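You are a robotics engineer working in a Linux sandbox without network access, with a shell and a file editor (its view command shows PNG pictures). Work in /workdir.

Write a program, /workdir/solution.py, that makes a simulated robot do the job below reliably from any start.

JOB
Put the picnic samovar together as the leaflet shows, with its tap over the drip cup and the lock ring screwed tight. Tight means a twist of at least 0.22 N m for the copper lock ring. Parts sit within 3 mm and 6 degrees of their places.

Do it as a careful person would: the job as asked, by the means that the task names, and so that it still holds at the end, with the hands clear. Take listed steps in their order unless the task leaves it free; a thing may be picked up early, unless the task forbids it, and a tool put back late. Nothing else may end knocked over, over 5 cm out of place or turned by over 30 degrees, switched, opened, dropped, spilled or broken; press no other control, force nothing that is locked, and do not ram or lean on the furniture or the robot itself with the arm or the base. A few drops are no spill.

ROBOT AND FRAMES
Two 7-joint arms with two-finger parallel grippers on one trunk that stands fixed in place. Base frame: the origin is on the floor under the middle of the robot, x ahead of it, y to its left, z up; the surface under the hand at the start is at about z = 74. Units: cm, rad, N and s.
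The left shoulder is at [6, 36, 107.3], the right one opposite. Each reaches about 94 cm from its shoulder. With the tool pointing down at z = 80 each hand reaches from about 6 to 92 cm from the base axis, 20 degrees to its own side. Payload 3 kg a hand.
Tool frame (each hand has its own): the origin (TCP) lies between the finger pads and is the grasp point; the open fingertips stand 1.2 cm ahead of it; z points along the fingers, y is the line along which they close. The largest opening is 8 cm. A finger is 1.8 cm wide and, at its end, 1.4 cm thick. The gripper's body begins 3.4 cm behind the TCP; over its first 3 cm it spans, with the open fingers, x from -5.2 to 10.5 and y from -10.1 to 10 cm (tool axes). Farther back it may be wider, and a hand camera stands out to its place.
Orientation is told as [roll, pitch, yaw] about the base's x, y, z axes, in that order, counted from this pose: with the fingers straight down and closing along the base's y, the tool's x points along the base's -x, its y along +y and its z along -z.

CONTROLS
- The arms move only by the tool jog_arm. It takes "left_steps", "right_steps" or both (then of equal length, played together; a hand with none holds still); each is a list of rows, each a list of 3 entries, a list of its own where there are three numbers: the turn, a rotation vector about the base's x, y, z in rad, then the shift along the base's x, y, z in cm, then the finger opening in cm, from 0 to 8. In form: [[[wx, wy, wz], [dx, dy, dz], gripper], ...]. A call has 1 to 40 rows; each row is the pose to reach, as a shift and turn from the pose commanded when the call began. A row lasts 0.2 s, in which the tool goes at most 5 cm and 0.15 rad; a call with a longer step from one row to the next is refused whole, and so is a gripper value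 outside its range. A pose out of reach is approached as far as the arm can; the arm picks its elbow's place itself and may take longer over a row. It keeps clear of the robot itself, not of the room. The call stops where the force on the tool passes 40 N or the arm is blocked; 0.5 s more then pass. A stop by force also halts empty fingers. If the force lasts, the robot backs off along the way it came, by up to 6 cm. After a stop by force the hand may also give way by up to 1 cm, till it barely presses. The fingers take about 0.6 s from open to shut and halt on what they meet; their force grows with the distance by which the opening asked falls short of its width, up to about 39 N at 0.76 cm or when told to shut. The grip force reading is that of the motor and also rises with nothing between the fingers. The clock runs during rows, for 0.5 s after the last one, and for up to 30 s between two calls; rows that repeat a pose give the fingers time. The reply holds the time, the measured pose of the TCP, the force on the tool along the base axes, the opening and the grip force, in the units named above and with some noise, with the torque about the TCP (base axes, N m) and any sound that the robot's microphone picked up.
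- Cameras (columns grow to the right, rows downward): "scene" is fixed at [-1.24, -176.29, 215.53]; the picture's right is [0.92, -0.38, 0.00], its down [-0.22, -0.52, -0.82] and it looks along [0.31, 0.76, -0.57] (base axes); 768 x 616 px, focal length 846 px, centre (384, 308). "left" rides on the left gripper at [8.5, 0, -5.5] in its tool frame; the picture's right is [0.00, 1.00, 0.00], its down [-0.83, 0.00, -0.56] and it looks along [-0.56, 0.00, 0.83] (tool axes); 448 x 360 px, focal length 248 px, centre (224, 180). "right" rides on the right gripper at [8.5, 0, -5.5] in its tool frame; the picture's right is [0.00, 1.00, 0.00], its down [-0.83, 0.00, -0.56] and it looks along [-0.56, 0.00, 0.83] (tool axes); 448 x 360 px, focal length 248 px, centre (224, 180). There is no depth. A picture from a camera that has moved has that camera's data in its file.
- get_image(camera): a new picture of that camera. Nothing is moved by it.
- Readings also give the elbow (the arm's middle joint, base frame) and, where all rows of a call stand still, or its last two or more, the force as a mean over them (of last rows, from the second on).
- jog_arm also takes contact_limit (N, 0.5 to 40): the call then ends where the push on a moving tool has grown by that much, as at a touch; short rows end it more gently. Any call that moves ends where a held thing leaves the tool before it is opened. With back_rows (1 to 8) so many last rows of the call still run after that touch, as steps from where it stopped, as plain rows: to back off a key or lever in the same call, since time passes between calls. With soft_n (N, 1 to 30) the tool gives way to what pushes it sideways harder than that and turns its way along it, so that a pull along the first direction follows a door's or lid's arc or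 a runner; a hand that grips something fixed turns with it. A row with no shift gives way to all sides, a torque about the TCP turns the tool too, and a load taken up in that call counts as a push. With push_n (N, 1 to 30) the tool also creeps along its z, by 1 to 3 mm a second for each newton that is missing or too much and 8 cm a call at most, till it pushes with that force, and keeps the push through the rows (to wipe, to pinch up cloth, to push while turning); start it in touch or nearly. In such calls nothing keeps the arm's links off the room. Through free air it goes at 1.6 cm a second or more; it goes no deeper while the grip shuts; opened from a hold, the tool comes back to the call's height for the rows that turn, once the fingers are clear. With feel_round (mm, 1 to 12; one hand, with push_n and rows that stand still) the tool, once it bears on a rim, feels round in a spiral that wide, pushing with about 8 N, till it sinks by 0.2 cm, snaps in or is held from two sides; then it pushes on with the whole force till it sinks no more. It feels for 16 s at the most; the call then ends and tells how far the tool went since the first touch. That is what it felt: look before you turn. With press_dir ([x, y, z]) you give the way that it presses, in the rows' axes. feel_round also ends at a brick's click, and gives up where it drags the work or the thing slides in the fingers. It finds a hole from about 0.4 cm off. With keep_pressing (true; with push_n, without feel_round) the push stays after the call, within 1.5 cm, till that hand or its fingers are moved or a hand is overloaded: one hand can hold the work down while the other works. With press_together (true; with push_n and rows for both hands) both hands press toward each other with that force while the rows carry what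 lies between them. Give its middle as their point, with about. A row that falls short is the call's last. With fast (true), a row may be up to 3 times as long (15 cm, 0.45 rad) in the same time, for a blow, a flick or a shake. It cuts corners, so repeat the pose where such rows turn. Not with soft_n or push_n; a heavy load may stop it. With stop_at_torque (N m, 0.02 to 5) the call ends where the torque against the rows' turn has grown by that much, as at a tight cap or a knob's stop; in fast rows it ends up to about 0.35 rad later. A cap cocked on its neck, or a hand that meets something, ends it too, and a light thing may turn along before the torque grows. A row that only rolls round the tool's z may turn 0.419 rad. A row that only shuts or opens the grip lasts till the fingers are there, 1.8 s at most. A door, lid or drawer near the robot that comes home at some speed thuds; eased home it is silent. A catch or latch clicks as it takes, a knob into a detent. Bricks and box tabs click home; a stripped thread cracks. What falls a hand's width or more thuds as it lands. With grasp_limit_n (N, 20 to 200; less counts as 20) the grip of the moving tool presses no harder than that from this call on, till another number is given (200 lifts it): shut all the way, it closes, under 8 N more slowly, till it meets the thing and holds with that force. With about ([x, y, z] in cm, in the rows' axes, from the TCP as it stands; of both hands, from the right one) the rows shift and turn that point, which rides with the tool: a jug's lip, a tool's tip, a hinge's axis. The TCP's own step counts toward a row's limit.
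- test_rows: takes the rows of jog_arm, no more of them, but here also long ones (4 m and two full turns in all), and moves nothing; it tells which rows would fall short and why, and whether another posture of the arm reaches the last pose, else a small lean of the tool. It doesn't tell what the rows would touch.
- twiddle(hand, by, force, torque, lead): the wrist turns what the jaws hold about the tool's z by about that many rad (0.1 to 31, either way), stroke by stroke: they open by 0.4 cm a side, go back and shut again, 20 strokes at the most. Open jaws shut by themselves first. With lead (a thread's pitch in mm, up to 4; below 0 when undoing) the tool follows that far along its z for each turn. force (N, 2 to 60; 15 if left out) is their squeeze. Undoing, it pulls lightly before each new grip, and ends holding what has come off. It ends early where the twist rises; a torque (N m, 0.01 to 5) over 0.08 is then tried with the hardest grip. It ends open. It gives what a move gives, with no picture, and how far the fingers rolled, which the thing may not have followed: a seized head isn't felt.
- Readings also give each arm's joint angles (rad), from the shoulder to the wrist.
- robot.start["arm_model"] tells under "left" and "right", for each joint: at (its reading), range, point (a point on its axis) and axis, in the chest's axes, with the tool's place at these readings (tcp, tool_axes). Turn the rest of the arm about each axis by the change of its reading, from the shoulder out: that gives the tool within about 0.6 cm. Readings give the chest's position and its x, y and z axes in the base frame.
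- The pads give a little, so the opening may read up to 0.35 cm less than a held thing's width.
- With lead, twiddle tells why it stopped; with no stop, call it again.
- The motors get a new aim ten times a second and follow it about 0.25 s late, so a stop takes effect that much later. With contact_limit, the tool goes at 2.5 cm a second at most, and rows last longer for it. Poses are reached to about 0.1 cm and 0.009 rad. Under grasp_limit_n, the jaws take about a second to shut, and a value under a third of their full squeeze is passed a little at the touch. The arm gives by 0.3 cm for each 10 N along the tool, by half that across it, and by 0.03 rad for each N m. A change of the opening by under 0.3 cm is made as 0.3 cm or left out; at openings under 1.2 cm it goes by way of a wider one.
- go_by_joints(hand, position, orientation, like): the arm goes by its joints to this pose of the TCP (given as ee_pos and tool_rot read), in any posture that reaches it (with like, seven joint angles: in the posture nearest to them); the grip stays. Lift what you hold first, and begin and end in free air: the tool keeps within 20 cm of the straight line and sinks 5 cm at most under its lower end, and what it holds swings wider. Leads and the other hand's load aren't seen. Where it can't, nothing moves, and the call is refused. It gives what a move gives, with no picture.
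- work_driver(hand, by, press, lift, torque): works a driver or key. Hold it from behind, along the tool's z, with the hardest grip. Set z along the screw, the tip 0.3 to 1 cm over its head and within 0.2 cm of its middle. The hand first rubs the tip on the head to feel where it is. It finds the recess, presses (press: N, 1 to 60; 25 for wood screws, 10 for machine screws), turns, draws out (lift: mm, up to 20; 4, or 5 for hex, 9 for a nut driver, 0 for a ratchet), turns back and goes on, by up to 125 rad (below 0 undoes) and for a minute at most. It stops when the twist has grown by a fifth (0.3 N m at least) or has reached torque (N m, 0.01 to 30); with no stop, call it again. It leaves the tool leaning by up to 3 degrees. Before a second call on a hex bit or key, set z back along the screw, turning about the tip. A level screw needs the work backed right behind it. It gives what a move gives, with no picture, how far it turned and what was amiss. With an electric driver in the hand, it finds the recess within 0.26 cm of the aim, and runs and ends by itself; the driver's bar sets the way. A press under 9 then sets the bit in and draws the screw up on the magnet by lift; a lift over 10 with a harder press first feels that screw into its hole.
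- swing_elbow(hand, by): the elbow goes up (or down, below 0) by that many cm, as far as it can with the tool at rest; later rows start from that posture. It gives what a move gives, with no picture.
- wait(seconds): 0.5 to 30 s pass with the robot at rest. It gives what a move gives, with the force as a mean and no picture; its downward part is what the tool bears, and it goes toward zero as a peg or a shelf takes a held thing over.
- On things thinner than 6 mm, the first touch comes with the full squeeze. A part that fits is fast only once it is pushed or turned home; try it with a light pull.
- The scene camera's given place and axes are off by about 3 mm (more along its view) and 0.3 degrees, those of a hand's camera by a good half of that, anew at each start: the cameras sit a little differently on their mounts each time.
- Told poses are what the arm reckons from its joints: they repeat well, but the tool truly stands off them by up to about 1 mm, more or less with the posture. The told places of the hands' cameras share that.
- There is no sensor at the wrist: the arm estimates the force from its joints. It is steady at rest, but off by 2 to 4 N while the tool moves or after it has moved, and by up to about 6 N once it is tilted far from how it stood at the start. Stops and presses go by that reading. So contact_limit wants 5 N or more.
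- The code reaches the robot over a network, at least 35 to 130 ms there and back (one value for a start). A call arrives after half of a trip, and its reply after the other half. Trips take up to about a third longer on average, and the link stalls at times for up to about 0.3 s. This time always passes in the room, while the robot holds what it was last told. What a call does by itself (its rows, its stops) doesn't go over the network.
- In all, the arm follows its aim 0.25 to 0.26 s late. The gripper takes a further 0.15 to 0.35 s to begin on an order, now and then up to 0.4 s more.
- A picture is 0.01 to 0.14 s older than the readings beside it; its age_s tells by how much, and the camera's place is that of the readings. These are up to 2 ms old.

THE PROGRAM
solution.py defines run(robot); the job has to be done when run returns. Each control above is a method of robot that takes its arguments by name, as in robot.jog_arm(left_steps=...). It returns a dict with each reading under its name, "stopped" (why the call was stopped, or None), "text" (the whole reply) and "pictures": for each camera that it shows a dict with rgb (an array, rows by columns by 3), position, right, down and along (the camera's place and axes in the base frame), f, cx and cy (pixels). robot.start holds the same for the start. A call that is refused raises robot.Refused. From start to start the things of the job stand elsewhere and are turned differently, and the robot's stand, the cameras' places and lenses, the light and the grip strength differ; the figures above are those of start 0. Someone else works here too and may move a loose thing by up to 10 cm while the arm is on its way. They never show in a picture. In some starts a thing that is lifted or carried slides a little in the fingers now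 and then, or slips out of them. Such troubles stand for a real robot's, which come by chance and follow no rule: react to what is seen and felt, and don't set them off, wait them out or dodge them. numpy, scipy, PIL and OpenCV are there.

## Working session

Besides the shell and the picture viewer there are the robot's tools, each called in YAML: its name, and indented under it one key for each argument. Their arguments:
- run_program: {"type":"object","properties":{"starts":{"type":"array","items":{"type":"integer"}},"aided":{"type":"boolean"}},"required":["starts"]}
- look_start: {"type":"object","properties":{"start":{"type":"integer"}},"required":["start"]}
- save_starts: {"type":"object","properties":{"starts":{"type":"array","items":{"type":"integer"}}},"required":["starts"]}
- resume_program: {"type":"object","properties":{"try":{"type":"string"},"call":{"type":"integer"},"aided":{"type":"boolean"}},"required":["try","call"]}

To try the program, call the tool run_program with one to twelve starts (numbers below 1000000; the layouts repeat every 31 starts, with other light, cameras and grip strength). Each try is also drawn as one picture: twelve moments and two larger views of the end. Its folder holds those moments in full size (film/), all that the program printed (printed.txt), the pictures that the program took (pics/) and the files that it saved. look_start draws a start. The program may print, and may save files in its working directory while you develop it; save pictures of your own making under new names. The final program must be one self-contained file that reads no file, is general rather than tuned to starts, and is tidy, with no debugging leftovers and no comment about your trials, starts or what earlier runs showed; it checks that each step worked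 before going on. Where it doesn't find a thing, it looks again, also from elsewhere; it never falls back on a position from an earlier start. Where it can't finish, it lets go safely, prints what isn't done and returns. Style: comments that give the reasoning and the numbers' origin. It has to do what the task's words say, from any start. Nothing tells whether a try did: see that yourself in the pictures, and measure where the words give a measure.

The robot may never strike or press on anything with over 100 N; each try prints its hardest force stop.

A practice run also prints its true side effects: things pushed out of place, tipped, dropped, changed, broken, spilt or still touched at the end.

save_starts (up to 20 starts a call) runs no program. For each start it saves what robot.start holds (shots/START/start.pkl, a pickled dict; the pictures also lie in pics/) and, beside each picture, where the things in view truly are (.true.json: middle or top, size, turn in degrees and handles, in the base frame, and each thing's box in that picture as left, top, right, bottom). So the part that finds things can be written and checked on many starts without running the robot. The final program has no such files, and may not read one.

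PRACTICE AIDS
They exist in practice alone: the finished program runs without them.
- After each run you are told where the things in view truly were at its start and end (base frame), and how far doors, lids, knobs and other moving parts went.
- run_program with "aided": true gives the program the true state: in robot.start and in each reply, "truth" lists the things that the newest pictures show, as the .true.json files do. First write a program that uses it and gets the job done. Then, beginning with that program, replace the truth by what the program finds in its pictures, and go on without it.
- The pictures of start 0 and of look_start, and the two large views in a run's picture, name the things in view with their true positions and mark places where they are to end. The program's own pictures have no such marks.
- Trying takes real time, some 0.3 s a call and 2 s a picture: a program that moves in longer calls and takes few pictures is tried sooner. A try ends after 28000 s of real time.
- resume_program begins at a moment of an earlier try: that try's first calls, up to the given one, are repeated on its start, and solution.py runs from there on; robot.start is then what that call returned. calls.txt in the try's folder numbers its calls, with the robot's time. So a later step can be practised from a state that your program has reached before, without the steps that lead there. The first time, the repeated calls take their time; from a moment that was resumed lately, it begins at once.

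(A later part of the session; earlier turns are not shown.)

```bash
cd /workdir; cat src/e_arm.py src/f_table.py
```

```text
# ---------------------------------------------------------------- the arms

class Mishap(Exception):
    """A step went wrong in a way that a fresh look and another try may mend."""


class Arm:
    """One arm: its readings, its reach, and its moves along lines."""
    # From the arm's model: the wrist lies 20.7 cm behind the TCP and 8.8 cm beside the tool's axis,
    # and at most 71.9 cm from the shoulder. The last joint's range is -3.65 to 2.08 rad; TWIST keeps inside it.
    WRIST_BACK, WRIST_ASIDE, STRETCH, TWIST = 20.7, 8.8, 71.9, (-3.3, 1.85)

    def __init__(self, robot, side):
        self.robot, self.side, self.sign = robot, side, 1 if side == "left" else -1
        chest = frame(robot.start["chest position"], np.transpose(robot.start["chest axes"]))
        self.shoulder = carry(chest, robot.start["arm_model"][side]["point"][0])
        self.held, self.grip = None, None  # the part in the fingers, and its pose in the tool's frame
        self.source = None  # the part's pose and the tool's when it was taken, and the opening round it
        self.drops = {}     # the poses in which parts were last held before they slipped
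        self.mounts = []    # measures of the camera's mount
        self.read(robot.start)
        self.opening = min(self.width, 8.0)

    def read(self, reply):
        roll, pitch, yaw = reply[self.side + "_tool_rot"]
        self.pose = tool_at(reply[self.side + "_ee_pos"], yaw, pitch, roll)
        self.width, self.torque = reply[self.side + "_width"], reply[self.side + "_torque"]
        return reply

    def look(self):
        """A view through this hand's camera. The first ones with open fingers also tell its true mount."""
        picture = self.robot.get_image(camera=self.side)["pictures"][self.side]
        if len(self.mounts) < 5 and self.width > 7.5 and not self.held:
            self.mounts.append(mount_error(View(picture, self.pose, self.width)))
        return View(picture, self.pose, self.width, np.median(self.mounts or [np.zeros(3)], 0))

    def bearing(self, pose):
        return np.arctan2(*(pose[:3, 3] - self.shoulder)[1::-1])

    def angles(self, pose):
        """Yaw, pitch and roll of a pose, the yaw taken within the last joint's range."""
        roll, pitch, yaw = Rotation.from_matrix(pose[:3, :3] @ TOOL_DOWN).as_euler("xyz")
        near = self.bearing(pose) + self.sign * np.mean(self.TWIST)
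        return np.array([near + wrap(yaw - near), pitch, roll])

    def line(self, one, two, spacing=1.0):
        """Poses from one to the other, that many cm apart; 12 cm count for a rad, about the hand's own size."""
        start, swing, way = self.angles(one), self.angles(two) - self.angles(one), (two - one)[:3, 3]
        count = int(max(np.linalg.norm(way[:2]), 12 * np.abs(swing).max()) / spacing) + 2
        return [tool_at(one[:3, 3] + share * way, *(start + share * swing)) for share in np.linspace(0, 1, count)]

    def rows(self, poses):
        """Rows count from the measured pose, so each call also takes out the last one's error."""
        return {self.side + "_steps": [[turn_vector(pose[:3, :3] @ self.pose[:3, :3].T).tolist(),
                                        (pose[:3, 3] - self.pose[:3, 3]).tolist(), float(self.opening)]
                                       for pose in poses]}

    def can_follow(self, *poses):
        """Whether the joints allow a way through the poses; with a steeply leaning tool, reach alone doesn't tell."""
        way = [pose for one, two in zip((self.pose, *poses), poses) for pose in self.line(one, two, 10)[1:]]
        return "fall short" not in self.robot.test_rows(**self.rows(way))["text"]

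    def wrist(self, pose):
        behind = pose[:3, 3] - self.WRIST_BACK * pose[:3, 2]
        home = self.shoulder - behind
        return behind + self.WRIST_ASIDE * unit(home - (home @ pose[:3, 2]) * pose[:3, 2])

    def spare(self, pose):
        """How many cm farther the arm could stretch at this pose."""
        return self.STRETCH - np.linalg.norm(self.wrist(pose) - self.shoulder)

    def within_reach(self, pose):
        """The pose, drawn level toward the shoulder as far as need be."""
        while (lack := 0.7 - self.spare(pose)) > 0:
            pose = shifted(pose, (lack + 0.05) * unit((self.shoulder - pose[:3, 3]) * [1, 1, 0]))
        return pose

    def forearm(self, pose):
        """Points along the underside of the wrist and forearm, which are about 14 cm thick."""
        wrist = self.wrist(pose)
        along = unit((self.shoulder - wrist) * [1, 1, 0])
        round_it = [7 * (np.sin(a) * np.cross(UP, along) - np.cos(a) * UP) for a in np.linspace(-1.6, 1.6, 11)]
        return np.array([wrist + back * along + out for back in range(-4, 24, 2) for out in round_it])

    def move(self, *poses, opening=None, step=4.0, rest=1, **options):
        """Goes through the poses at step cm a row; tells whether a touch under contact_limit ended it."""
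        self.opening = self.opening if opening is None else opening
        poses = [self.pose, *poses]
        legs = [(b[:3, 3] - a[:3, 3], turn_vector(b[:3, :3] @ a[:3, :3].T)) for a, b in zip(poses, poses[1:])]
        # 0.03 rad of turn count as a cm, which keeps the fastest rows within their limit of 0.15 rad.
        ends = np.cumsum([0] + [max(np.linalg.norm(way), np.linalg.norm(swing) / 0.03, 1e-6) for way, swing in legs])
        path = []
        for done in np.linspace(0, ends[-1], int(ends[-1] / step) + 2)[1:]:
            k = np.searchsorted(ends, done) - 1
            share = (done - ends[k]) / (ends[k + 1] - ends[k])
            path.append(frame(poses[k][:3, 3] + share * legs[k][0], turn(share * legs[k][1]) @ poses[k][:3, :3]))
        path += [poses[-1]] * rest
        for first in range(0, len(path), 40):
            stopped = self.read(self.robot.jog_arm(**self.rows(path[first:first + 40]), **options))["stopped"]
            if self.held and (self.width < 0.15 or "left the tool" in (stopped or "")):
                lost, self.held = self.held, None
                self.drops[lost] = self.pose @ self.grip
                raise Mishap(f"the {lost} slipped out of the fingers")
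            if stopped and options:
                return True
            missed = np.linalg.norm(self.pose[:3, 3] - path[first:first + 40][-1][:3, 3])
            if stopped or (missed > 1.0 and "push_n" not in options):
                raise Mishap(f"the {self.side} arm was held up: {stopped or 'out of reach'}")
        return False

    def feel(self, pose, limit=6.0):
        """Creeps to the pose; tells whether it met something first. 6 N is just above the reading's drift."""
        return self.move(pose, step=0.25 if self.held else 0.5, contact_limit=limit)

    def fingers_to(self, opening):
        self.move(self.pose, opening=opening, rest=2)

    def things(self):
        """The hand and what it holds, as (shape, pose)."""
        load = [(SHAPES[self.held], self.pose @ self.grip)] if self.held else []
        return [(PALM, self.pose), *fingers(self.pose, self.width), *load]


# ---------------------------------------------------------------- the table

LEANS = (0, -0.1, -0.2, -0.3, -0.45, -0.6, 0.15)  # rad; leaning ahead adds about 3 cm of reach for each 0.2
TABLE, TRAY_FLOOR = 74.0, 0.6  # the top's height as the task gives it; a tray's floor above that
SWINGS = np.arange(-6, 6) * np.pi / 6
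TOPPLED = 0.15  # rad of tilt from which a part no longer suits its usual grasp

# grasp: the tool's pose against the part. back: the way in which it comes from, for each cm of height.
# opening, width: of the fingers, round the part and on it. goal: the pose that the part is to get.
Plan = collections.namedtuple("Plan", "cost arm grasp back opening width goal", defaults=[None] * 6)
NO_PLAN = Plan(np.inf)


def skin_of(things, spacing):
    return np.concatenate([carry(pose, shape.skin(spacing)[0]) for shape, pose in things])


def distances(points, things):
    """How far each point is from the things, told up to 3 cm."""
    least = np.full(len(points), 3.0)
    for shape, pose in things:
        near = np.linalg.norm(points - carry(pose, shape.middle), axis=1) < shape.radius + 3
        if near.any():
            least[near] = np.minimum(least[near], shape.distance(carry(inverse(pose), points[near])))
    return least


def clearance(points, things):
    return distances(points, things).min()


def lowest(things):
    return skin_of(things, 0.4)[:, 2].min()


def headroom(name, pose, tool):
    """How far the tool rises from a grasp till its fingertips, 1.2 cm ahead, are over the part."""
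    return skin_of([(SHAPES[name], pose)], 0.4)[:, 2].max() - tool[2, 3] + 1.2


def bears(lower, upper):
    return upper is not None and (upper == lower or bears(lower, PARTS[upper].on))


class Table:
    """What stands on the table, as last seen."""

    def __init__(self):
        self.trays, self.stands = [], []
        self.poses = {}   # of the parts that no hand holds
        self.seated = []  # the parts of the samovar so far

    def things(self, *without):
        return ([(TRAY, pose) for pose in self.trays] + [(STAND, pose) for pose in self.stands]
                + [(SHAPES[name], pose) for name, pose in self.poses.items() if name not in without])

    def screens(self):
        """The things that may hide a fallen part."""
        return [(FOOT_BODY if shape is SHAPES["foot"] else shape, pose) for shape, pose in self.things()]

    def loose(self):
        return [name for name in self.poses if name not in self.seated]

    def toppled(self, name):
        return tilt_of(self.poses[name]) > TOPPLED

    def imagine(self, without=(), **poses):
        """A copy of the table with some parts gone or elsewhere."""
        table = copy.copy(self)
        table.poses = {name: pose for name, pose in {**self.poses, **poses}.items() if name not in without}
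        return table

    def on_tray(self, points, inset=0.0):
        inside = [(np.abs(carry(inverse(pose), points)[:, :2]) < TRAY_HALF - inset).all(1) for pose in self.trays]
        return np.any([np.zeros(len(points), bool), *inside], 0)

    def level(self, points):
        """The height of the ground at the points."""
        return TABLE + TRAY_FLOOR * self.on_tray(points)

    def grounded(self, name, pose):
        """The pose, raised or lowered till the part bears on the ground."""
        points = skin_of([(SHAPES[name], pose)], 0.5)
        return shifted(pose, UP * (self.level(points) - points[:, 2]).max())

    def settled(self, name, pose):
        """A pose that was seen, made exact where the part stands on the ground within the error of sight."""
        if name == "ring" and pose[2, 2] < 0:  # it is the same either way up
            pose = pose @ frame(2 * SHAPES[name].middle, turn([np.pi, 0, 0]))
        standing = self.grounded(name, upright(*pose[:3, 3], heading_of(pose)))
        return standing if tilt_of(pose) < 0.07 and abs(standing[2, 3] - pose[2, 3]) < 0.25 else pose

    def taken(self, name, pose, things=None):
        """Whether the part would pass through another one there, more than by a touch."""
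        parts = [thing for thing in things or self.things(name) if thing[0] not in (TRAY, STAND)]
        return (distances(skin_of([(SHAPES[name], pose)], 0.5), parts) < 0.05).mean() > 0.04

    def span(self):
        """From where to where along x the top is known to be free: as far as the trays show, and 2 cm more."""
        ends = [carry(pose, (*(TRAY_HALF * corner), 0))[0] for pose in self.trays
                for corner in itertools.product((-1, 1), repeat=2)]
        return min(ends) - 2, max(ends) + 2

    def relief(self):
        """A function that tells, for points, the height of the highest thing within 2 cm.

        Sight from afar is good to 1 cm, and the arm cuts corners by as much."""
        origin, cell = np.array([0, -100]), 0.5
        heights = np.full((260, 400), TABLE, np.float32)

        def cells(points):
            return tuple(np.clip((points[:, :2] - origin) / cell, 0, np.array(heights.shape) - 1).astype(int).T)

        for thing in self.things():
            points = skin_of([thing], 0.5)
            np.maximum.at(heights, cells(points), points[:, 2])
        heights = cv2.dilate(heights, cv2.getStructuringElement(cv2.MORPH_ELLIPSE, (9, 9)))
        return lambda points: heights[cells(points)]

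    def seat(self, name):
        """Where a part belongs. The tank may sit a little askew on the foot; what it bears goes by the two's mean."""
        part, heading = PARTS[name], heading_of(self.poses["foot"])
        if part.on != "foot":
            heading += wrap(heading_of(self.poses["tank"]) - heading) / 2
        return upright(*carry(self.poses[part.on], part.seat), heading)

    def off_seat(self, name):
        """A part's pose against its seat, less those turns that change nothing."""
        off, alike = inverse(self.seat(name)) @ self.poses[name], PARTS[name].alike
        spin = heading_of(off) if SHAPES[name].round else alike[np.abs(wrap(heading_of(off) - alike)).argmin()]
        return off @ upright(0, 0, 0, -spin)

    def in_seat(self, name):
        """The task allows 0.3 cm and 6 degrees; a part that has gone into its seat has less than half that play."""
        off = self.off_seat(name)
        return np.linalg.norm(off[:3, 3]) < 0.35 and tilt_of(off) < 0.07

    def samovar(self):
        """The parts put together so far as one shape, in the foot's frame."""
        back = inverse(self.poses["foot"])
        return Shape.joined([(SHAPES[name], back @ self.poses[name]) for name in self.seated])

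    def set(self, name, pose):
        """Notes a part's pose. In the samovar all parts shift with it, and those that it bears turn with it."""
        if name in self.seated:
            old = self.poses[name]
            for other in self.seated:
                self.poses[other] = (pose @ inverse(old) @ self.poses[other] if bears(name, other)
                                     else shifted(self.poses[other], pose[:3, 3] - old[:3, 3]))
        self.poses[name] = pose

    # ------------------------------------------------------------ ways and grasps

    def route(self, arm, goal, opening):
        """A way for the hand over all things. A load is kept low, and goes round other parts where that is lower."""
        line, relief = arm.line(arm.pose, goal), self.relief()
        shares, slope = np.linspace(0, 1, len(line)), 1.5 if arm.held else 0.3
        across = unit(np.cross(UP, (goal - arm.pose)[:3, 3]))
        # Heights are known to 0.3 cm; the palm's and the forearm's own sizes less well.
        tips = carry(inverse(arm.pose), skin_of(arm.things()[1:] + fingers(arm.pose, opening), 1.0))
        palm, margin = PALM.skin(1.0)[0], 1.2 if arm.held else 2.5

        def need(pose):
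            groups = (carry(pose, tips), margin), (np.r_[carry(pose, palm), arm.forearm(pose)], 2.5)
            return pose[2, 3] + max((relief(points) - points[:, 2]).max() + gap for points, gap in groups)
< truncated lines 289-292 >
...)]
            for _ in range(2):  # drawing a pose within reach may bring it over other things
                needs = np.array([need(pose) for pose in way])
                needs[[0, -1]] = np.maximum(needs[[0, -1]], [arm.pose[2, 3], goal[2, 3]])
                heights = (needs - slope * len(way) * np.abs(shares[:, None] - shares)).max(1)
                way = [arm.within_reach(at_height(pose, z)) for pose, z in zip(way, heights)]
            ahead = np.array([pose[0, 3] for pose in way])
            # Near the top's edge a part that slips would end on the floor.
            risk = np.maximum(self.span()[0] + 8 - ahead, ahead + 10 - self.span()[1]).clip(0).mean() if arm.held else 0
            ways.append((heights.mean() + 0.06 * abs(bow) + risk, way))
        return min(ways, key=lambda entry: entry[0])[1]

    def awkwardness(self, arm, tool, opening, things, rise):
        """How ill the pose suits the arm, which has to rise that far from it; infinite where it can't be taken."""
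        twist = arm.sign * (arm.angles(tool)[0] - arm.bearing(tool))
        spare = min(arm.spare(tool), arm.spare(shifted(tool, UP * rise)))
        if not arm.TWIST[0] < twist < arm.TWIST[1] or spare < 0.4:
            return np.inf
        tips = skin_of(fingers(tool, opening), 0.4)
        body = np.r_[skin_of([(PALM, tool)], 0.8), arm.forearm(tool)]
        # The fingers have to pass close by; the rest of the hand is less well known, and kept farther off.
        gaps = np.array([clearance(tips, things), clearance(body, things), body[:, 2].min() - TABLE])
        if (gaps < [0.0, 0.35, 1.0]).any():
            return np.inf
        beyond = body[body[:, 2] < TABLE + 25, 0].max(initial=0) - self.span()[1]  # the leaflet stands there
        return (3 * (np.maximum([1.0, 2.0, 2.0] - gaps, 0) ** 2).sum() + 0.3 * max(0, 3 - spare) ** 2
                + 0.4 * twist ** 2 + 0.2 * max(0, beyond) ** 2)

    def plan(self, name, goal, arms):
        """The least awkward way to move a part to the goal; with no goal, to set it upright on a tray."""
        if self.toppled(name):
            plans = itertools.islice(self.toppled_plans(name, goal, arms), 6)
            return min(plans, key=lambda plan: plan.cost, default=NO_PLAN)
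        plan = self.standing_plan(name, goal, arms)
        return plan if plan.arm else self.standing_plan(name, goal, arms, cramped=True)

    def standing_plan(self, name, goal, arms, cramped=False):
        """Where it is cramped, the fingers open less and take the drawer higher up, over a tray's rim."""
        part, pose, others = PARTS[name], self.poses[name], self.things(name)
        stops = [goal] if part.entry[2] else [goal, goal @ frame(part.entry)]
        opening, best = min(part.opening, part.width + 0.9) if cramped else part.opening, NO_PLAN
        for lean, cant, arm in itertools.product(LEANS, part.cants, arms):
            toll = 4 * abs(lean) + 12 * lean ** 2
            if toll > best.cost:
                continue
            # A lean lowers a corner of the 1.8 cm wide fingertips; the grasp rises by as much.
            rise = 0.9 * abs(np.sin(lean)) - 1.2 * (1 - np.cos(lean)) + 0.6 * (cramped and name == "drawer")
            grasps = [upright(*(part.hold + UP * rise), yaw) @ frame(axes=turn([cant, 0, 0])) @ tool_at(0, 0, lean)
                      for yaw in part.closing]
            picks = [self.awkwardness(arm, pose @ grasp, opening, self.things(), 3) for grasp in grasps]
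            if toll + min(picks) >= best.cost:
                continue
            puts = [sum(self.awkwardness(arm, stop @ grasp, opening, others, part.entry[2] + 3) for stop in stops)
                    for grasp in grasps]
            for (i, one), (j, two) in itertools.product(enumerate(part.closing), repeat=2):
                cost = toll + picks[i] + puts[j]
                if cost < best.cost and np.abs(wrap(two - one - part.alike)).min() < 1e-6:
                    best = Plan(cost, arm, grasps[i], UP, opening, part.width, goal @ upright(0, 0, 0, two - one))
        return best

    def over_ground(self, tool, opening):
        """How far the hand has to rise for its fingertips to clear the ground."""
        tips = skin_of(fingers(tool, opening), 0.4)
        return max(0, (self.level(tips) + 0.05 - tips[:, 2]).max())

    def waist_grasps(self, name):
        """Firm grasps of a toppled part from above, with the closing line about level: (grasp, width)."""
        pose, pitches = self.poses[name], np.arange(-24, 24) * np.pi / 24
        level = np.arctan2(pose[2, 1], pose[2, 0]) + ANY
        for (point, width, face), cant, flip in itertools.product(WAISTS[name], PARTS[name].cants, HALF):
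            # Flat faces turn to the pads by themselves, so the closing line may be a little off them to be level.
            yaws = level[:12] if face is None else [level[np.abs(wrap(level - face)).argmin()]]
            for yaw, pitch in itertools.product(yaws, pitches):
                waist = pose @ upright(0, 0, 0, yaw) @ frame(point, turn([cant, 0, 0])) @ tool_at(0, flip, pitch)
                if abs(waist[2, 1]) < 0.35 and lean_of(waist) < 1.05:
                    least = self.over_ground(waist, width + 1.3)
                    for rise in (least, least + 0.5):  # as long as the waist stays on the pads
                        if rise * abs(waist[2, 0]) < 0.75 and rise * abs(waist[2, 2]) < 1.05 - 0.2 * (name != "key"):
                            yield inverse(pose) @ shifted(waist, UP * rise), width

    def rough_grasps(self, name):
        """Pinches round a toppled part's middle at any yaw, in which it may turn: (grasp, width)."""
        pose = self.poses[name]
        points = skin_of([(SHAPES[name], pose)], 0.3)
        for yaw, lean in itertools.product(ANY, (0, -0.3, 0.3, -0.6, 0.6)):
            tool = tool_at(points.mean(0), yaw, lean)
            tool = shifted(tool, UP * self.over_ground(tool, 4))
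            x, y, z = carry(inverse(tool), points).T
            between = y[(np.abs(x) < 1.0) & (z < 1.2)]
            if len(between) and np.ptp(between) < 7:
                yield inverse(pose) @ tool @ frame((0, between.min() + np.ptp(between) / 2, 0)), np.ptp(between)

    def toppled_ways(self, name, goal):
        """Grasps of a toppled part, and the pose that it is to get: (cost, grasp, width, pose).

        To set it upright, the hand leans one way at the pick and the other way after. It can swing by about
        1.5 rad, and a part that needs more is let go as near upright as can be."""
        pose = self.poses[name]
        if goal is not None and tilt_of(goal) > TOPPLED:
            yield from ((10, grasp, width, goal) for grasp, width in self.rough_grasps(name))
        for grasp, width in self.waist_grasps(name):
            if goal is not None:
                if (lean := lean_of(goal @ grasp)) < 1.4:
                    yield 4 * lean ** 2, grasp, width, goal
                continue
            for lean in (np.arctan2(grasp[2, 0], -grasp[2, 2]), -0.3, -0.45, -0.6, -0.8, 0.7, 0.85, 1.0, 1.15):
                tool = tool_at(0, heading_of(pose @ grasp @ tool_at(0)), lean)
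                end = tool @ inverse(grasp)
                floor = lowest([(SHAPES[name], end), *fingers(tool, width)])
                if (abs(lean) < 1.4 and tilt_of(end) < max(0.1, tilt_of(pose) - 0.9)
                        and lowest([(PALM, tool)]) > floor + 0.6):
                    yield 20 * tilt_of(end) + 4 * lean ** 2, grasp, width, shifted(end, -UP * floor)

    def toppled_plans(self, name, goal, arms):
        """Those ways of moving a toppled part that the arms can go, the ones with less lean first."""
        pose = self.poses[name]
        ways = sorted(((toll + 4 * lean_of(pose @ grasp) ** 2, grasp, width, end)
                       for toll, grasp, width, end in self.toppled_ways(name, goal)), key=lambda way: way[0])
        for (toll, grasp, width, end), arm in itertools.product(ways, arms):
            tool, opening = pose @ grasp, min(width + 1.3, 8)
            back, room = tool[:3, 2] / tool[2, 2], headroom(name, pose, tool)
            cost = toll + self.awkwardness(arm, tool, opening, self.things(), 2)
            over = [shifted(tool, back * room * share) for share in (0.3, 0.6, 1)]
            if cost == np.inf or any(self.awkwardness(arm, o, opening, self.things(), 0) == np.inf for o in over):
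                continue
            if not arm.can_follow(over[-1], tool):
                continue
            spins = PARTS[name].alike if tilt_of(end) < TOPPLED else ONE
            ends = self.spots(name, end, SWINGS) if goal is None else [end @ upright(0, 0, 0, spin) for spin in spins]
            rated = ((self.awkwardness(arm, end @ grasp, opening, self.things(name), 5), end) for end in ends)
            for put, end in itertools.islice((entry for entry in rated if entry[0] < 30), 3):
                if arm.can_follow(over[-1], tool, *(shifted(p, UP * 5) for p in (tool, end @ grasp)), end @ grasp):
                    yield Plan(cost + put, arm, grasp, back, opening, width, end)
                    break

    def spots(self, name, pose, swings=ONE):
        """Poses on the trays with room for the fingers round a part, those first that ask the least way and turn.

        pose: how it is to lie, on a ground at z = 0. swings: the turns that it may be given."""
        shape, others = SHAPES[name], [thing for thing in self.things(name) if thing[0] is not TRAY]
        grid = [(x, y, TRAY_FLOOR) for x in np.arange(-10, 11, 2.5) for y in np.arange(-9, 10, 3)]
        places = np.concatenate([carry(tray, grid) for tray in self.trays])
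        options = itertools.product(places[distances(places + UP, others) >= 3], swings)
        pose = shifted(pose, carry(pose, shape.middle) * [-1, -1, 0])
        for place, swing in sorted(options, key=lambda option: np.linalg.norm(option[0] - self.poses[name][:3, 3])
                                   + 5 * abs(option[1])):
            spot = upright(*place, swing) @ pose
            points = skin_of([(shape, spot)], 0.7)
            if self.on_tray(points[points[:, 2] < TABLE + 2.5], 1.5).all() and clearance(points, others) > 1.8:
                yield spot

    def as_it_lies(self, name):
        """A part's pose, on a ground at z = 0."""
        return shifted(self.poses[name], -UP * lowest([(SHAPES[name], self.poses[name])]))

    def aside(self, name, goal, arms):
        """The part to move first, and a spot for it, so that the hands can get at this one: itself or another."""
        if self.toppled(name):
            spots = itertools.islice(self.spots(name, self.as_it_lies(name), SWINGS[::2]), 0, 400, 5)
            handy = (spot for spot in spots if any(self.imagine(**{name: spot}).toppled_plans(name, goal, arms)))
            for spot in itertools.islice(handy, 5):
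                if self.plan(name, spot, arms).arm:
                    return name, spot
        # The key needs its stand; of the others, the large ones are left standing where that will do.
        gone = {other for other in self.loose() if other not in (name, "key") and not self.toppled(other)}
        if self.imagine(gone).plan(name, goal, arms).arm:
            for other in sorted(gone, key=lambda other: -SHAPES[other].radius):
                if self.imagine(gone - {other}).plan(name, goal, arms).arm:
                    gone.remove(other)
            for other in sorted(gone, key=lambda other: SHAPES[other].radius):
                for spot in itertools.islice(self.spots(other, self.as_it_lies(other)), 40):
                    if (self.plan(other, spot, arms).arm
                            and self.imagine(gone - {other}, **{other: spot}).plan(name, goal, arms).arm):
                        return other, spot
        raise Mishap(f"neither hand can take the {name} where it lies")

    def plan_twist(self, arms):
        """The least awkward way to turn the ring: its cost, the arm that turns, the arm that holds the
        tank, and that one's pose against the tank, from the side at the handle nearest to it."""
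        plans, over_ring = [], tool_at(self.poses["ring"][:3, 3] + PARTS["ring"].hold)
        for (turner, holder), lean in itertools.product((arms, arms[::-1]), (-1.1, -1.0, -0.9)):
            grasp = tool_at(np.multiply(HANDLE, (1, holder.sign, 1)), -holder.sign * np.pi / 2, lean)
            cost = sum(self.awkwardness(holder, self.poses["tank"] @ grasp @ frame((0, 0, -back)), 8,
                                        self.things("tank"), 0) for back in (0, 6))
            # The turning hand has to point straight down, so it can't lean for more reach.
            spare = turner.spare(over_ring)
            cost += 5 * (lean + 1.1) + (2 * max(0, 2 - spare) ** 2 if spare > 0.3 else np.inf)
            plans.append((cost, turner, holder, grasp))
        return min(plans, key=lambda plan: plan[0])

    def rehearse(self, site, arms):
        """How awkward the steps with little choice of grasp would be with the foot at that site."""
        trial, cost = self.imagine(foot=site), 0
        for name in ("cup", "drawer", "grate", "tank", "key", "lid", "ring"):
            if name in ("drawer", "key") and name in self.loose() and not self.toppled(name):
                cost += trial.standing_plan(name, trial.seat(name), arms).cost
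            trial.poses[name] = trial.seat(name)
        return cost + trial.plan_twist(arms)[0]

    def site(self, arms):
        """Where the foot is to stand: near where it is, with room for the hands and in reach of both."""
        foot, others = self.poses["foot"], self.things("foot", *self.seated)
        drawer = frame(np.add(PARTS["drawer"].seat, PARTS["drawer"].entry))
        room = skin_of([(SHAPES["foot"], np.eye(4)), (SHAPES["drawer"], drawer)], 0.7)
        front, sites = min(self.span()[0], carry(foot, room)[:, 0].min()), []
        for dx, dy, swing in itertools.product(*[np.arange(-12, 13) * 1.5] * 2, np.arange(-4, 5) * 0.12):
            site = upright(foot[0, 3] + dx, foot[1, 3] + dy, TABLE, heading_of(foot) + swing)
            spare = min(arm.spare(tool_at(site[:3, 3] + 22 * UP)) for arm in arms)
            cost = 0.5 * np.hypot(dx, dy) + 4 * abs(swing) + 5 * bool(dx or dy or swing)
            sites.append((cost + max(0, 1 - spare) ** 2 + 15 * max(0, abs(heading_of(site)) - 0.25), site))
        rehearsed = []
        for cost, site in sorted(sites, key=lambda entry: entry[0]):
            points = carry(site, room)
            if points[:, 0].min() >= front - 1e-6 and clearance(points, others) > 1.3:
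                rehearsed.append((cost + self.rehearse(site, arms), site))
                if sum(entry[0] < np.inf for entry in rehearsed) == 20 or len(rehearsed) == 300:
                    break
        cost, site = min(rehearsed, key=lambda entry: entry[0], default=(np.inf, None))
        if cost == np.inf:
            raise Mishap("there is no free place for the foot")
        return site
```

```bash
cd /workdir; sed -n 1,300p src/g_job.py
```

```text
# ---------------------------------------------------------------- the job

SURE, DOUBTFUL = 0.42, 0.3  # supports: a part's true outline gets 0.5 to 0.9, a wrong one about CHANCE
# Places of the TCP, 30 cm over the table. The first three show all of it; the others look behind things.
LOOKOUTS = [(60, -32), (60, 30), (60, 1), (64, -52), (64, 52), (70, -16), (70, 16), (50, -12), (50, 12)]
TWIST = 0.34  # N m: the 0.22 asked for, and twice the noise of a difference of two readings
STROKE = 4.1  # rad of the wrist's 5.7, well clear of its stops
ASKEW = np.radians(3)  # a part turned by more is set right: half of what the task allows


class Job:
    def __init__(self, robot):
        self.robot, self.table = robot, Table()
        self.arms = [Arm(robot, side) for side in ("left", "right")]
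        self.site = None  # where the foot was last found to stand well

    # ------------------------------------------------------------ getting about

    def travel(self, arm, goal, opening=None):
        """Straight up, across and straight down."""
        way = self.table.route(arm, goal, opening or arm.width)
        if way[0][2, 3] > arm.pose[2, 3] + 0.5:
            arm.move(way[0], step=2.0 if arm.held else 3.0, rest=0)
        arm.move(*way[1:], opening=opening, step=3.0 if arm.held else 4.0, rest=0)
        arm.move(goal, step=2.0)

    def park(self, arm):
        """Takes a hand back to its own side, off the table."""
        place = tool_at((46, 40 * arm.sign, TABLE + 31))
        if np.linalg.norm((place - arm.pose)[:3, 3]) > 3:
            self.travel(arm, place)

    def other(self, arm):
        return self.arms[arm is self.arms[0]]

    def hover(self, name, plan):
        """Brings the open fingers 5 cm over a part, the other hand being out of the way."""
        self.park(self.other(plan.arm))
        pose = self.table.poses[name]
        place = shifted(pose @ plan.grasp, plan.back * headroom(name, pose, pose @ plan.grasp) + 5 * unit(plan.back))
        self.travel(plan.arm, plan.arm.within_reach(place), opening=plan.opening)

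    def view_from(self, tool, arm=None):
        """A view with the tool at that pose, or as near it as reach and room allow."""
        arm = arm or self.arms[int(tool[1, 3] < 0)]
        if abs(self.other(arm).pose[1, 3] - tool[1, 3]) < 45:
            self.park(self.other(arm))
        tool = arm.within_reach(tool)
        while clearance(skin_of([(PALM, tool), *fingers(tool, 8)], 1.0), self.table.things()) < 2:
            tool = arm.within_reach(shifted(tool, (-0.5, 0, 1)))
        self.travel(arm, tool, opening=8)
        return arm.look()

    def front_view(self, arm):
        """A view from over the drip cup, which shows the foot, the tank and its tap together."""
        return self.view_from(self.table.poses["foot"] @ tool_at((-13, 0, 27)), arm)

    def circle(self, shape, pose, yaws=(-1.1, 0, 1.1)):
        """Close views of a thing from several sides; from this height it is in the middle of the picture."""
        return [self.view_from(tool_at(carry(pose, shape.middle) + UP * (7 + shape.radius), yaw)) for yaw in yaws]

    # ------------------------------------------------------------ finding things

    def survey(self, wanted):
        """Looks over the whole table, from more and more places while something is missing."""
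        table, views, searched = self.table, [], 0
        trusted = set() if table.poses else set(PARTS)  # before anything has happened, all parts stand upright
        for x, y in LOOKOUTS:
            views.append(self.view_from(tool_at((x, y, TABLE + 30))))
            # The parts' heights go by the trays, so these have to be known first.
            if len(views) >= 3 and (searched or self.find_trays(views)):
                if not searched:
                    self.confirm(views)
                    trusted |= set(table.poses) - {wanted}
                self.find_parts(views, views[searched:])
                searched = len(views)
                if len(table.poses) == len(PARTS):
                    break
        if not searched:
            raise Mishap("the two trays are nowhere to be seen")
        if "foot" not in table.poses:
            raise Mishap("the foot is nowhere to be seen")
        for name in sorted(set(PARTS) - {"foot", *table.seated}, key=lambda name: -SHAPES[name].radius):
            if name not in trusted or name not in table.poses:
                self.study(name, views)
        if wanted not in table.poses:
            raise Mishap(f"the {wanted} is nowhere to be seen")

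    def find_trays(self, views):
        """Tells whether the views show both trays. Their rims are faint and partly hidden, so less support will do."""
        found = [search(view, TRAY, headings(TRAY, np.pi), lambda points: TABLE, []) for view in views]
        poses = self.table.trays + [pose for merit, pose in found if merit > DOUBTFUL]
        trays = []
        for seen in sorted((fit(views, TRAY, pose, resting(TRAY, pose, 0.4)) for pose in poses), key=weight)[::-1]:
            if seen.support > DOUBTFUL and all(np.linalg.norm((seen.pose - tray)[:2, 3]) > 26 for tray in trays):
                trays.append(at_height(seen.pose, TABLE))
        if len(trays) >= 2:
            self.table.trays = trays[:2]
        return len(trays) >= 2

    def confirm(self, views):
        """Finds the samovar again, and forgets the loose parts that are not where they were."""
        table = self.table
        if table.seated:
            shape, pose, others = table.samovar(), table.poses["foot"], table.things(*table.seated)
            seen = fit(views, shape, pose, resting(shape, pose, 0.4), others)
            if seen.support < SURE:
                merit, pose = max((search(view, shape, headings(shape), table.level, []) for view in views),
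                                  key=lambda entry: entry[0])
                if merit > seen.support:
                    seen = fit(views, shape, pose, resting(shape, pose, 0.4), others)
            table.set("foot", at_height(seen.pose, TABLE))
        for name in table.loose():
            pose = table.poses.pop(name)
            seen = fit(views, SHAPES[name], pose, resting(SHAPES[name], pose, 0.2), table.things())
            if seen.support > SURE and seen.share > 0.3:
                table.poses[name] = at_height(seen.pose, pose[2, 3])

    def find_parts(self, views, fresh):
        """Searches the fresh views for missing parts that stand upright, and judges what it finds by all views."""
        table = self.table
        # The large parts come first, so that their edges can't be taken for the small ones'.
        for names in (("foot", "tank", "lid", "pot"), PARTS, PARTS):
            found = []
            for name, view in itertools.product([name for name in names if name not in table.poses], fresh):
                shape, span = (KEY_IN_STAND, np.pi) if name == "key" else (SHAPES[name], 2 * np.pi)
                others = [thing for thing in table.things() if name != "key" or thing[0] is not STAND]
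                merit, pose = search(view, shape, headings(shape, span), table.level, others)
                if merit > SURE:
                    seen = fit(views, shape, pose, resting(shape, pose, 0.2), others)
                    found.append((merit + 2 * seen.support, name, table.grounded(name, seen.pose)))
            for _, name, pose in sorted(found, key=lambda entry: -entry[0]):
                if name not in table.poses and not table.taken(name, pose):
                    table.poses[name] = pose
                    table.stands = [pose] if name == "key" else table.stands

    def study(self, name, views):
        """Looks closely at each place where a part may be, till it is found, lying in whatever way.

        These are: where it seems to stand, where it was dropped, where the views show its colour, and its seat."""
        table, shape = self.table, SHAPES[name]
        guesses = [table.poses.pop(name)] if name in table.poses else []
        guesses += [table.grounded(name, arm.drops.pop(name)) for arm in self.arms if name in arm.drops]
        guesses += [frame(at - shape.middle) for at in stray_places(views, shape, table.level, table.things())[:3]]
        seat = table.seat(name) if name == list(PARTS)[len(table.seated)] else None
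        for guess in guesses + [seat] * (seat is not None):
            close, middle, screens = self.circle(shape, guess), carry(guess, shape.middle), table.screens()
            if guess is seat:  # there it lies in front of the samovar, which must not be masked out
                poses = tumbled(close, shape, middle, lambda points: seat[2, 3], [])
            else:
                strays = stray_places(close, shape, table.level, table.things())
                places = [middle] + [place for place in strays if np.linalg.norm(place - middle) < 12][:1]
                poses = [pose for place in places for pose in tumbled(close, shape, place, table.level, screens)]
            sightings = [fit(close, shape, pose, adrift(shape, 0.25), screens) for pose in (guess, *poses)]
            # Most parts land upright, and the dark drawer looks much the same upside down.
            for seen in sorted(sightings, key=lambda seen: -weight(seen) * (1 + 0.1 * (tilt_of(seen.pose) < TOPPLED))):
                pose = table.settled(name, seen.pose)
                home = seat is not None and table.imagine(**{name: pose}).in_seat(name)
                # In its seat a part is half hidden and shaded, and touches its neighbours.
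                if seen.support > DOUBTFUL if home else seen.support > SURE and not table.taken(name, pose, screens):
                    table.poses[name] = pose
                    return

    def locate(self, name, views, slide, load=(), least=DOUBTFUL):
        """Measures a part anew, near where it was last seen. Standing, its height is known better than seen."""
        shape, pose = SHAPES[name], self.table.poses[name]
        toppled = self.table.toppled(name)
        seen = fit(views, shape, pose, adrift(shape, slide / 2) if toppled else resting(shape, pose, slide),
                   [*self.table.things(name), *load])
        if seen.share > 0.15:  # else it is too well hidden to tell anything
            if seen.support < least:
                raise Mishap(f"the {name} is not where it was")
            self.table.set(name, at_height(seen.pose, pose[2, 3]) if not toppled else seen.pose)
        return seen

    def recognise(self, name, view):
        """Makes sure from close by of what was seen from afar: which part it is, and which way it faces."""
        table = self.table
        seen, others = self.locate(name, [view], 0.35), table.things(name)
        pose = table.poses[name]
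        if name in table.seated or table.toppled(name):
            return seen
        if name in ("tank", "pot"):
            table.poses[name] = at_height(righted(view, SHAPES[name], seen, others).pose, pose[2, 3])
        for rival in LOOKALIKES * (name in LOOKALIKES):
            if rival != name and rival not in table.seated:
                better = fit([view], SHAPES[rival], pose, resting(SHAPES[rival], pose, 0.5), others)
                if better.support > seen.support + 0.15:
                    table.poses[rival] = table.grounded(rival, better.pose)
                    del table.poses[name]
                    raise Mishap(f"what was taken for the {name} is the {rival}")
        return seen

    def watch(self, view):
        """Makes sure that none of the parts in full view has been moved."""
        for name in {"foot", *self.table.loose()}:
            shape, pose = SHAPES[name], self.table.poses[name]
            seen = fit([view], shape, pose, resting(shape, pose, 0.25), self.table.things(name))
            if seen.share > 0.7 and seen.support < CHANCE:
                raise Mishap(f"the {name} is not where it was")

    def locate_held(self, arm, view):
        """Measures the held part anew. Between the pads it mostly slides along them and tips round their axis."""
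        shape, expected = SHAPES[arm.held], arm.pose @ arm.grip
        firm, slid = (fit([view], shape, expected, spread, self.table.things(), about=arm.pose)
                      for spread in ([0.06, 0.04, 0.06, 0.005, 0.01, 0.01],
                                     [0.35, 0.05, 0.45, 0.2 / shape.radius, 0.1, 0.04]))
        # While it sits firmly, its height is known better from where it was taken than by sight.
        seen = firm._replace(pose=at_height(firm.pose, expected[2, 3]))
        if slid.support > firm.support + 0.06 or abs(firm.pose[2, 3] - expected[2, 3]) > 0.25:
            seen = slid
        if seen.support < DOUBTFUL:
            raise Mishap(f"the {arm.held} has shifted in the fingers")
        arm.grip = inverse(arm.pose) @ seen.pose

    # ------------------------------------------------------------ taking and placing

    def take(self, name, goal):
        """Grasps and lifts a part so that it can go to the goal, after moving aside what is in the way."""
        table = self.table
        for _ in range(5):
            plan = table.plan(name, goal, self.arms)
            if not plan.arm:
                self.shift(*table.aside(name, goal, self.arms))
                continue
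            self.hover(name, plan)
            expected = table.poses[name]
            seen = self.recognise(name, plan.arm.look())
            if apart(SHAPES[name], expected, table.poses[name]) < 1.0:
                self.grasp(name, plan, max(DOUBTFUL, 0.6 * seen.support))
                self.draw_out(plan.arm)
                return plan
        raise Mishap(f"the {name} can't be got at")

    def grasp(self, name, plan, least=DOUBTFUL):
        table, arm = self.table, plan.arm

        def over(height):
            return arm.within_reach(shifted(table.poses[name] @ plan.grasp, plan.back * height))

        # Someone may move the part at any time, so it is looked for again just over it and between the fingers.
        for height in (headroom(name, table.poses[name], over(0)) + 0.8, 0):
            if arm.feel(over(height), 8) and arm.pose[2, 3] > over(height + 0.25)[2, 3]:
                raise Mishap(f"the fingers met something over the {name}")
            view = arm.look()
            self.locate(name, [view], 0.1, least=least if height else DOUBTFUL)
        self.watch(view)
        if np.linalg.norm((over(0) - arm.pose)[:3, 3]) > 0.15:
            arm.feel(over(0), 8)
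        arm.fingers_to(0)
        # A toppled part may turn between the pads, and get narrower with that.
        if not (0.3 if table.toppled(name) else plan.width - 0.3) < arm.width < plan.width + 0.3:
            arm.fingers_to(plan.opening)
            raise Mishap(f"the fingers missed the {name}")
        pose = table.poses[name]
        arm.held, arm.grip, arm.source = name, inverse(arm.pose) @ pose, (pose, arm.pose, plan.opening)
        arm.grip[1, 3] -= (arm.grip @ plan.grasp)[1, 3]  # closing has drawn it to the middle between the pads
        if name not in table.seated:
            del table.poses[name]

    def draw_out(self, arm):
        """Raises the held part slowly out of whatever it stands in: the key's stand is 1.2 cm deep."""
        if arm.held == "drawer":  # it can't rise while it is part way in its slot
            seat = self.table.seat("drawer")
            x, y, _ = (inverse(seat) @ arm.pose @ arm.grip)[:3, 3] - PARTS["drawer"].entry
            if abs(x) < 1 and 0 < y < 8:
                arm.move(shifted(arm.pose, -y * seat[:3, 1]), step=0.5, rest=0)
        arm.move(arm.within_reach(shifted(arm.pose, UP * 1.5)), step=0.7, rest=0)

    def let_go(self, arm, z):
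        """Opens the fingers and draws them up; the part settles at that height, and upright if it nearly is."""
        name, pose = arm.held, arm.pose @ arm.grip
        room = headroom(name, pose, arm.pose)
        self.table.set(name, upright(*pose[:2, 3], z, heading_of(pose)) if tilt_of(pose) < 0.4 else at_height(pose, z))
        arm.held = None
        arm.fingers_to(arm.source[2])
        arm.move(shifted(arm.pose, UP * 0.5), arm.within_reach(shifted(arm.pose, UP * (room + 4))), step=1.5)

    def set_down(self, arm, tool, z):
        """Lowers the held part with the tool at that pose, till the ground bears it."""
        arm.move(arm.within_reach(shifted(tool, UP * 1.2)), step=0.7)
        arm.feel(arm.within_reach(shifted(tool, UP * -0.6)), 12 if arm.held == "foot" else 6)  # the foot weighs 13 N
        self.let_go(arm, z)

    def tool_for(self, arm, goal, planned):
        """The tool's pose that gives the held part that pose; the planned one where it can't make up for a tip."""
        tool, others = goal @ inverse(arm.grip), self.table.things(arm.held)
        if self.table.awkwardness(arm, tool, arm.width, others, 2) < np.inf and arm.can_follow(shifted(tool, UP)):
            return tool
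        return planned

    def shift(self, name, spot):
        """Moves a part to another place on the table; a toppled one, with no place given, to where it can stand."""
        toppled = self.table.toppled(name)
        plan = self.take(name, spot)
        arm, tool = plan.arm, plan.goal @ inverse(plan.arm.grip)
        if name == "foot":  # it stays between the trays, and passes over their rims at this height
            arm.move(arm.within_reach(shifted(tool, UP * 2.0)), step=1.0)
        else:
            self.travel(arm, arm.within_reach(shifted(tool, UP * 2.5)))
```

```bash
cd /workdir; sed -n 300,600p src/g_job.py
```

```text
            self.travel(arm, arm.within_reach(shifted(tool, UP * 2.5)))
            with contextlib.suppress(Mishap):
                self.locate_held(arm, arm.look())
                tool = self.tool_for(arm, plan.goal, tool)
        self.set_down(arm, tool, plan.goal[2, 3])
        if toppled:
            self.study(name, [])
            if name not in self.table.poses:
                raise Mishap(f"the {name} has rolled away")

    def put_back(self, arm):
        """Sets the held part down where it came from."""
        home, tool, _ = arm.source
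        if arm.held not in self.table.seated:
            self.draw_out(arm)
            tool = self.tool_for(arm, home, tool)
            self.travel(arm, arm.within_reach(shifted(tool, UP * 2.5)))
        self.set_down(arm, tool, home[2, 3])

    def put(self, arm, goal):
        """Brings the held part into its seat, measuring both anew on the way down."""
        table, name, part = self.table, arm.held, PARTS[arm.held]
        inward, views = -unit(part.entry), []
        spin = upright(0, 0, 0, heading_of(goal) - heading_of(table.seat(name)))
        # A part that stops on its seat's rim is short by the entry's whole depth; heights are known to 0.15 cm.
        home = np.clip(np.linalg.norm(part.entry) / 3, 0.2, 0.3)
        # The drawer is slid in 0.08 cm over its floor, which is half of its play.
        start, lift = (0.4 * UP, 0 * UP) if part.entry[2] else (0.08 * UP, 0.08 * UP)

        def tool(offset):
            return table.seat(name) @ frame(offset) @ spin @ inverse(arm.grip)

        def way():
            return table.seat(name)[:3, :3] @ inward

        def is_home():
            return (tool(0 * UP) - arm.pose)[:3, 3] @ way() < home

        def measure(slide):
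            views.append(arm.look())
            self.locate_held(arm, views[-1])
            self.locate(part.on, views[-2:], slide, [(SHAPES[name], arm.pose @ arm.grip)])

        self.travel(arm, arm.within_reach(tool(part.entry + 3.5 * UP)))
        measure(0.2)
        for attempt in range(3):
            arm.move(tool(part.entry + 0.9 * UP), step=1.0)
            measure(0.08)
            arm.move(tool(part.entry + start), step=0.5)
            for limit in (6, 10):
                arm.feel(tool(0.6 * inward + lift), limit)
                if is_home():
                    return
            if attempt:
                arm.move(arm.pose, rest=3, push_n=10, feel_round=3, press_dir=way().tolist())
                if is_home():
                    return
            arm.move(tool(part.entry + start), step=0.7, rest=0)
        raise Mishap(f"the {name} does not go into its seat")

    # ------------------------------------------------------------ the leaflet's steps

    def sight_in_seat(self, name, views, depth=0.0):
        """The pose in which the views show a part that should be in its seat, or that much deeper."""
        table, shape = self.table, SHAPES[name]
        self.locate(PARTS[name].on, views, 0.1)
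        expected = upright(*(table.seat(name)[:3, 3] - depth * UP), heading_of(table.poses[name]))
        spread = [0.15, 0.15, 0.15, 0.02, 0.02, 1e-4 if shape.round else 0.4 / shape.radius]
        seen = fit(views, shape, expected, spread, table.things(name))
        if seen.support < DOUBTFUL:
            raise Mishap(f"the {name} is not to be seen in its seat")
        return seen.pose

    def check_seat(self, name, views):
        """Makes sure that a part sits in its seat; tells by how much it is turned there."""
        table = self.table
        pose = table.poses[name] = self.sight_in_seat(name, views)
        if not table.in_seat(name):
            raise Mishap(f"the {name} sits off its seat")
        table.poses[name] = upright(*pose[:2, 3], table.seat(name)[2, 3], heading_of(pose))
        return heading_of(table.off_seat(name))

    def square(self, name, look):
        """Checks a part in the views that look() gives, and turns it in its seat while it is askew."""
        table = self.table
        for turns_left in (2, 1, 0):
            askew = self.check_seat(name, look())
            if abs(askew) < ASKEW * (1 if turns_left else 2):
                return
            plan = table.plan(name, table.poses[name], self.arms)
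            if not (turns_left and plan.arm):
                raise Mishap(f"the {name} stays askew")
            self.hover(name, plan)
            self.grasp(name, plan)
            axis = frame((plan.arm.pose @ plan.arm.grip)[:3, 3])
            plan.arm.move(axis @ upright(0, 0, 0, -askew) @ inverse(axis) @ plan.arm.pose, step=0.5)
            self.let_go(plan.arm, table.seat(name)[2, 3])

    def inspect(self, name, arm):
        """The key's thin bow shows its heading only from the side; the tank's shows best beside the foot's."""
        if name == "key":
            self.square(name, lambda: self.circle(SHAPES[name], self.table.poses[name], (-1, 1)))
        elif name == "tank":
            self.square(name, lambda: [self.front_view(arm)])
        elif name == "pot":
            self.square(name, lambda: self.circle(SHAPES[name], self.table.poses[name], [0]))
        else:
            self.check_seat(name, [arm.look()] if arm else self.circle(SHAPES[name], self.table.poses[name], [0]))

    def stand_foot(self):
        """Shifts the foot, if it stands where the hands would lack room or reach."""
        table = self.table
        if self.site is None or apart(SHAPES["foot"], self.site, table.poses["foot"]) > 1.5:
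            site = table.site(self.arms)
            if apart(SHAPES["foot"], site, table.poses["foot"]) > 0.5:
                self.shift("foot", site)
                arm = min(self.arms, key=lambda arm: np.linalg.norm((arm.pose - site)[:2, 3]))
                self.locate("foot", [self.front_view(arm)], 0.3)
            self.site = table.poses["foot"]

    def stand_up(self, name):
        """Sets a toppled part upright. One that lies upside down needs a first round to get onto its side."""
        for _ in range(4):
            if not self.table.toppled(name):
                return
            self.shift(name, None)
        raise Mishap(f"the {name} won't stand up")

    def assemble(self, name):
        table, arm = self.table, None
        if "tank" not in table.seated:  # till then the foot can still be taken by its socket
            self.stand_foot()
        if name != "foot":
            if not (table.in_seat(name) and abs(heading_of(table.off_seat(name))) < 0.3):
                if name != "key":  # which can't stand by itself, and goes from where it lies into the tap
                    self.stand_up(name)
                plan = self.take(name, table.seat(name))
                arm = plan.arm
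                self.put(arm, plan.goal)
                self.let_go(arm, table.seat(name)[2, 3])
            self.inspect(name, arm)
        table.seated.append(name)

    def hold_tank(self, arm, grasp):
        """Takes the tank by the handle on this arm's side, and turns its tap over the cup."""
        table = self.table
        self.travel(arm, table.poses["tank"] @ grasp @ frame((0, 0, -6)), opening=8)
        self.locate("tank", [arm.look()], 0.25)
        tool = table.poses["tank"] @ grasp
        arm.move(tool @ frame((0, 0, -3)), step=1.5, rest=0)
        if arm.feel(tool, 8) and np.linalg.norm((tool - arm.pose)[:3, 3]) > 0.6:
            raise Mishap("the fingers met something at the tank's handle")
        arm.fingers_to(HANDLE_LENGTH - 0.36)  # which presses with about 19 N
        if abs(arm.width - HANDLE_LENGTH) > 0.2:
            raise Mishap("the fingers missed the tank's handle")
        # Under the ring's twist the arm and the pads will give by about 0.015 rad, clockwise.
        square = upright(*table.poses["tank"][:3, 3], heading_of(table.poses["foot"]) + 0.015)
        arm.move(square @ grasp, step=0.3)
        table.set("tank", square)

    def free_tank(self, arm):
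        arm.fingers_to(8)
        arm.move(arm.pose @ frame((0, 0, -6)), step=1.5, rest=0)
        self.park(arm)

    def twist(self, arm):
        """Winds the ring a little farther and lets go; tells by how much the wrist's torque fell with that."""
        arm.move(arm.pose @ upright(0, 0, 0, 0.04), step=0.3, rest=3)  # 0.02 rad take up the arms' give
        wound = arm.torque[2]
        arm.fingers_to(6.5)
        return wound - arm.torque[2]

    def screw(self, arm, holder):
        """Turns the ring down in strokes of the wrist, till it takes the twist.

        The lid is a hard stop, and a fast stroke into it would jolt the loose parts out of their seats. So the
        last stroke is slow, and the grip so light that the pads slip at about 0.4 N m."""
        table, lead, squeeze = self.table, RING_PITCH / (2 * np.pi), 20
        first = arm.bearing(table.poses["ring"]) + arm.sign * np.mean(arm.TWIST) + STROKE / 2

        def tool(angle, height=0.0):
            return tool_at(table.poses["ring"][:3, 3] + PARTS["ring"].hold + UP * height, first - angle)

        self.travel(arm, arm.within_reach(tool(0, 6)), opening=7.5)
        try:
            self.locate("ring", [arm.look()], 0.1, holder.things())
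            arm.move(tool(0, 2), step=1.5)
            arm.feel(tool(0), 8)
            for _ in range(8):  # the thread's three turns take five strokes
                arm.move(arm.pose, opening=0, rest=2, grasp_limit_n=squeeze)
                if abs(arm.width - PARTS["ring"].width) > 0.35:
                    raise Mishap("the fingers missed the lock ring")
                left = table.poses["ring"][2, 3] - table.seat("ring")[2, 3] + RING_TRAVEL
                stopped = arm.move(*(tool(angle, -lead * angle) for angle in np.linspace(0, STROKE, 5)[1:]),
                                   step=4.5 if left > lead * (STROKE + 1) else 1.3, stop_at_torque=0.25)
                turned = first - arm.angles(arm.pose)[0]
                table.poses["ring"] = shifted(table.poses["ring"], -UP * min(lead * turned, left))
                if stopped and self.twist(arm) > TWIST:
                    return
                squeeze = 200 if stopped else squeeze  # which is no limit
                arm.fingers_to(6.5)
                arm.move(*(tool(angle) for angle in np.linspace(turned, 0, 5)[1:]), step=4.5)
            raise Mishap("the lock ring does not come tight")
        finally:
            arm.move(arm.pose, opening=7.5, rest=2, grasp_limit_n=200)
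            arm.move(shifted(arm.pose, UP * 0.5), arm.within_reach(shifted(arm.pose, UP * 6)), step=1.5)

    def tighten(self):
        """Screws the ring down with one hand, while the other keeps the tank from turning along."""
        table = self.table
        cost, arm, holder, handle = table.plan_twist(self.arms)
        if cost == np.inf:
            raise Mishap("the hands have no room to turn the lock ring")
        self.park(arm)
        try:
            self.hold_tank(holder, handle)
            self.screw(arm, holder)
        finally:
            self.free_tank(holder)
        if self.sight_in_seat("ring", [arm.look()], RING_TRAVEL)[2, 3] > table.seat("ring")[2, 3] - RING_TRAVEL / 2:
            raise Mishap("the lock ring has not come down on the lid")
        if abs(self.check_seat("tank", [self.front_view(arm)])) > 1.5 * ASKEW:
            raise Mishap("the tap has turned away from the cup")

    def review(self):
        """A last look at the whole samovar, from where the hand is well clear of it."""
        table = self.table
        shape, foot = table.samovar(), table.poses["foot"]
        view = self.view_from(foot @ tool_at((-25, 0, 28), pitch=-0.5))
        if fit([view], shape, foot, resting(shape, foot, 0.3), table.things(*PARTS)).support < DOUBTFUL:
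            raise Mishap("the samovar no longer looks as it was put together")

    # ------------------------------------------------------------ the whole

    def free_hands(self):
        """Sets down what a hand still holds, if need be right where it is, and raises the hands off the work."""
        for arm in self.arms:
            with contextlib.suppress(Mishap):
                if arm.held:
                    self.put_back(arm)
            if arm.held:
                arm.held = None
                with contextlib.suppress(Mishap):
                    arm.feel(at_height(arm.pose, TABLE))
                arm.fingers_to(min(arm.width + 2, 8))
            with contextlib.suppress(Mishap):
                rise = np.clip(TABLE + 30 - arm.pose[2, 3], 0, 12)
                arm.move(shifted(arm.pose, UP * min(rise, 1)), arm.within_reach(shifted(arm.pose, UP * rise)), step=2.0)

    def persist(self, name, step):
        """Does a step; after a mishap it frees the hands, looks round and tries again."""
        for tries_left in range(5, -1, -1):
            try:
                if tries_left < 5 or name not in self.table.poses:
                    self.survey(name)
                return step()
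            except Mishap as mishap:
                print(f"{mishap}; {'trying again' if tries_left else 'giving up'}")
                self.free_hands()
                if not tries_left:
                    raise

    def run(self):
        for name in PARTS:
            self.persist(name, functools.partial(self.assemble, name))
            if name == "ring":
                self.persist(name, self.tighten)
                # The key sits loosely in the tap, and may have been shaken round.
                self.persist("key", functools.partial(self.inspect, "key", None))
        self.review()


def run(robot):
    job = Job(robot)
    try:
        job.run()
    except (Mishap, robot.Refused) as trouble:
        print("Not done:", trouble)
        with contextlib.suppress(Mishap, robot.Refused):
            job.free_hands()
            for arm in job.arms:
                job.park(arm)
```

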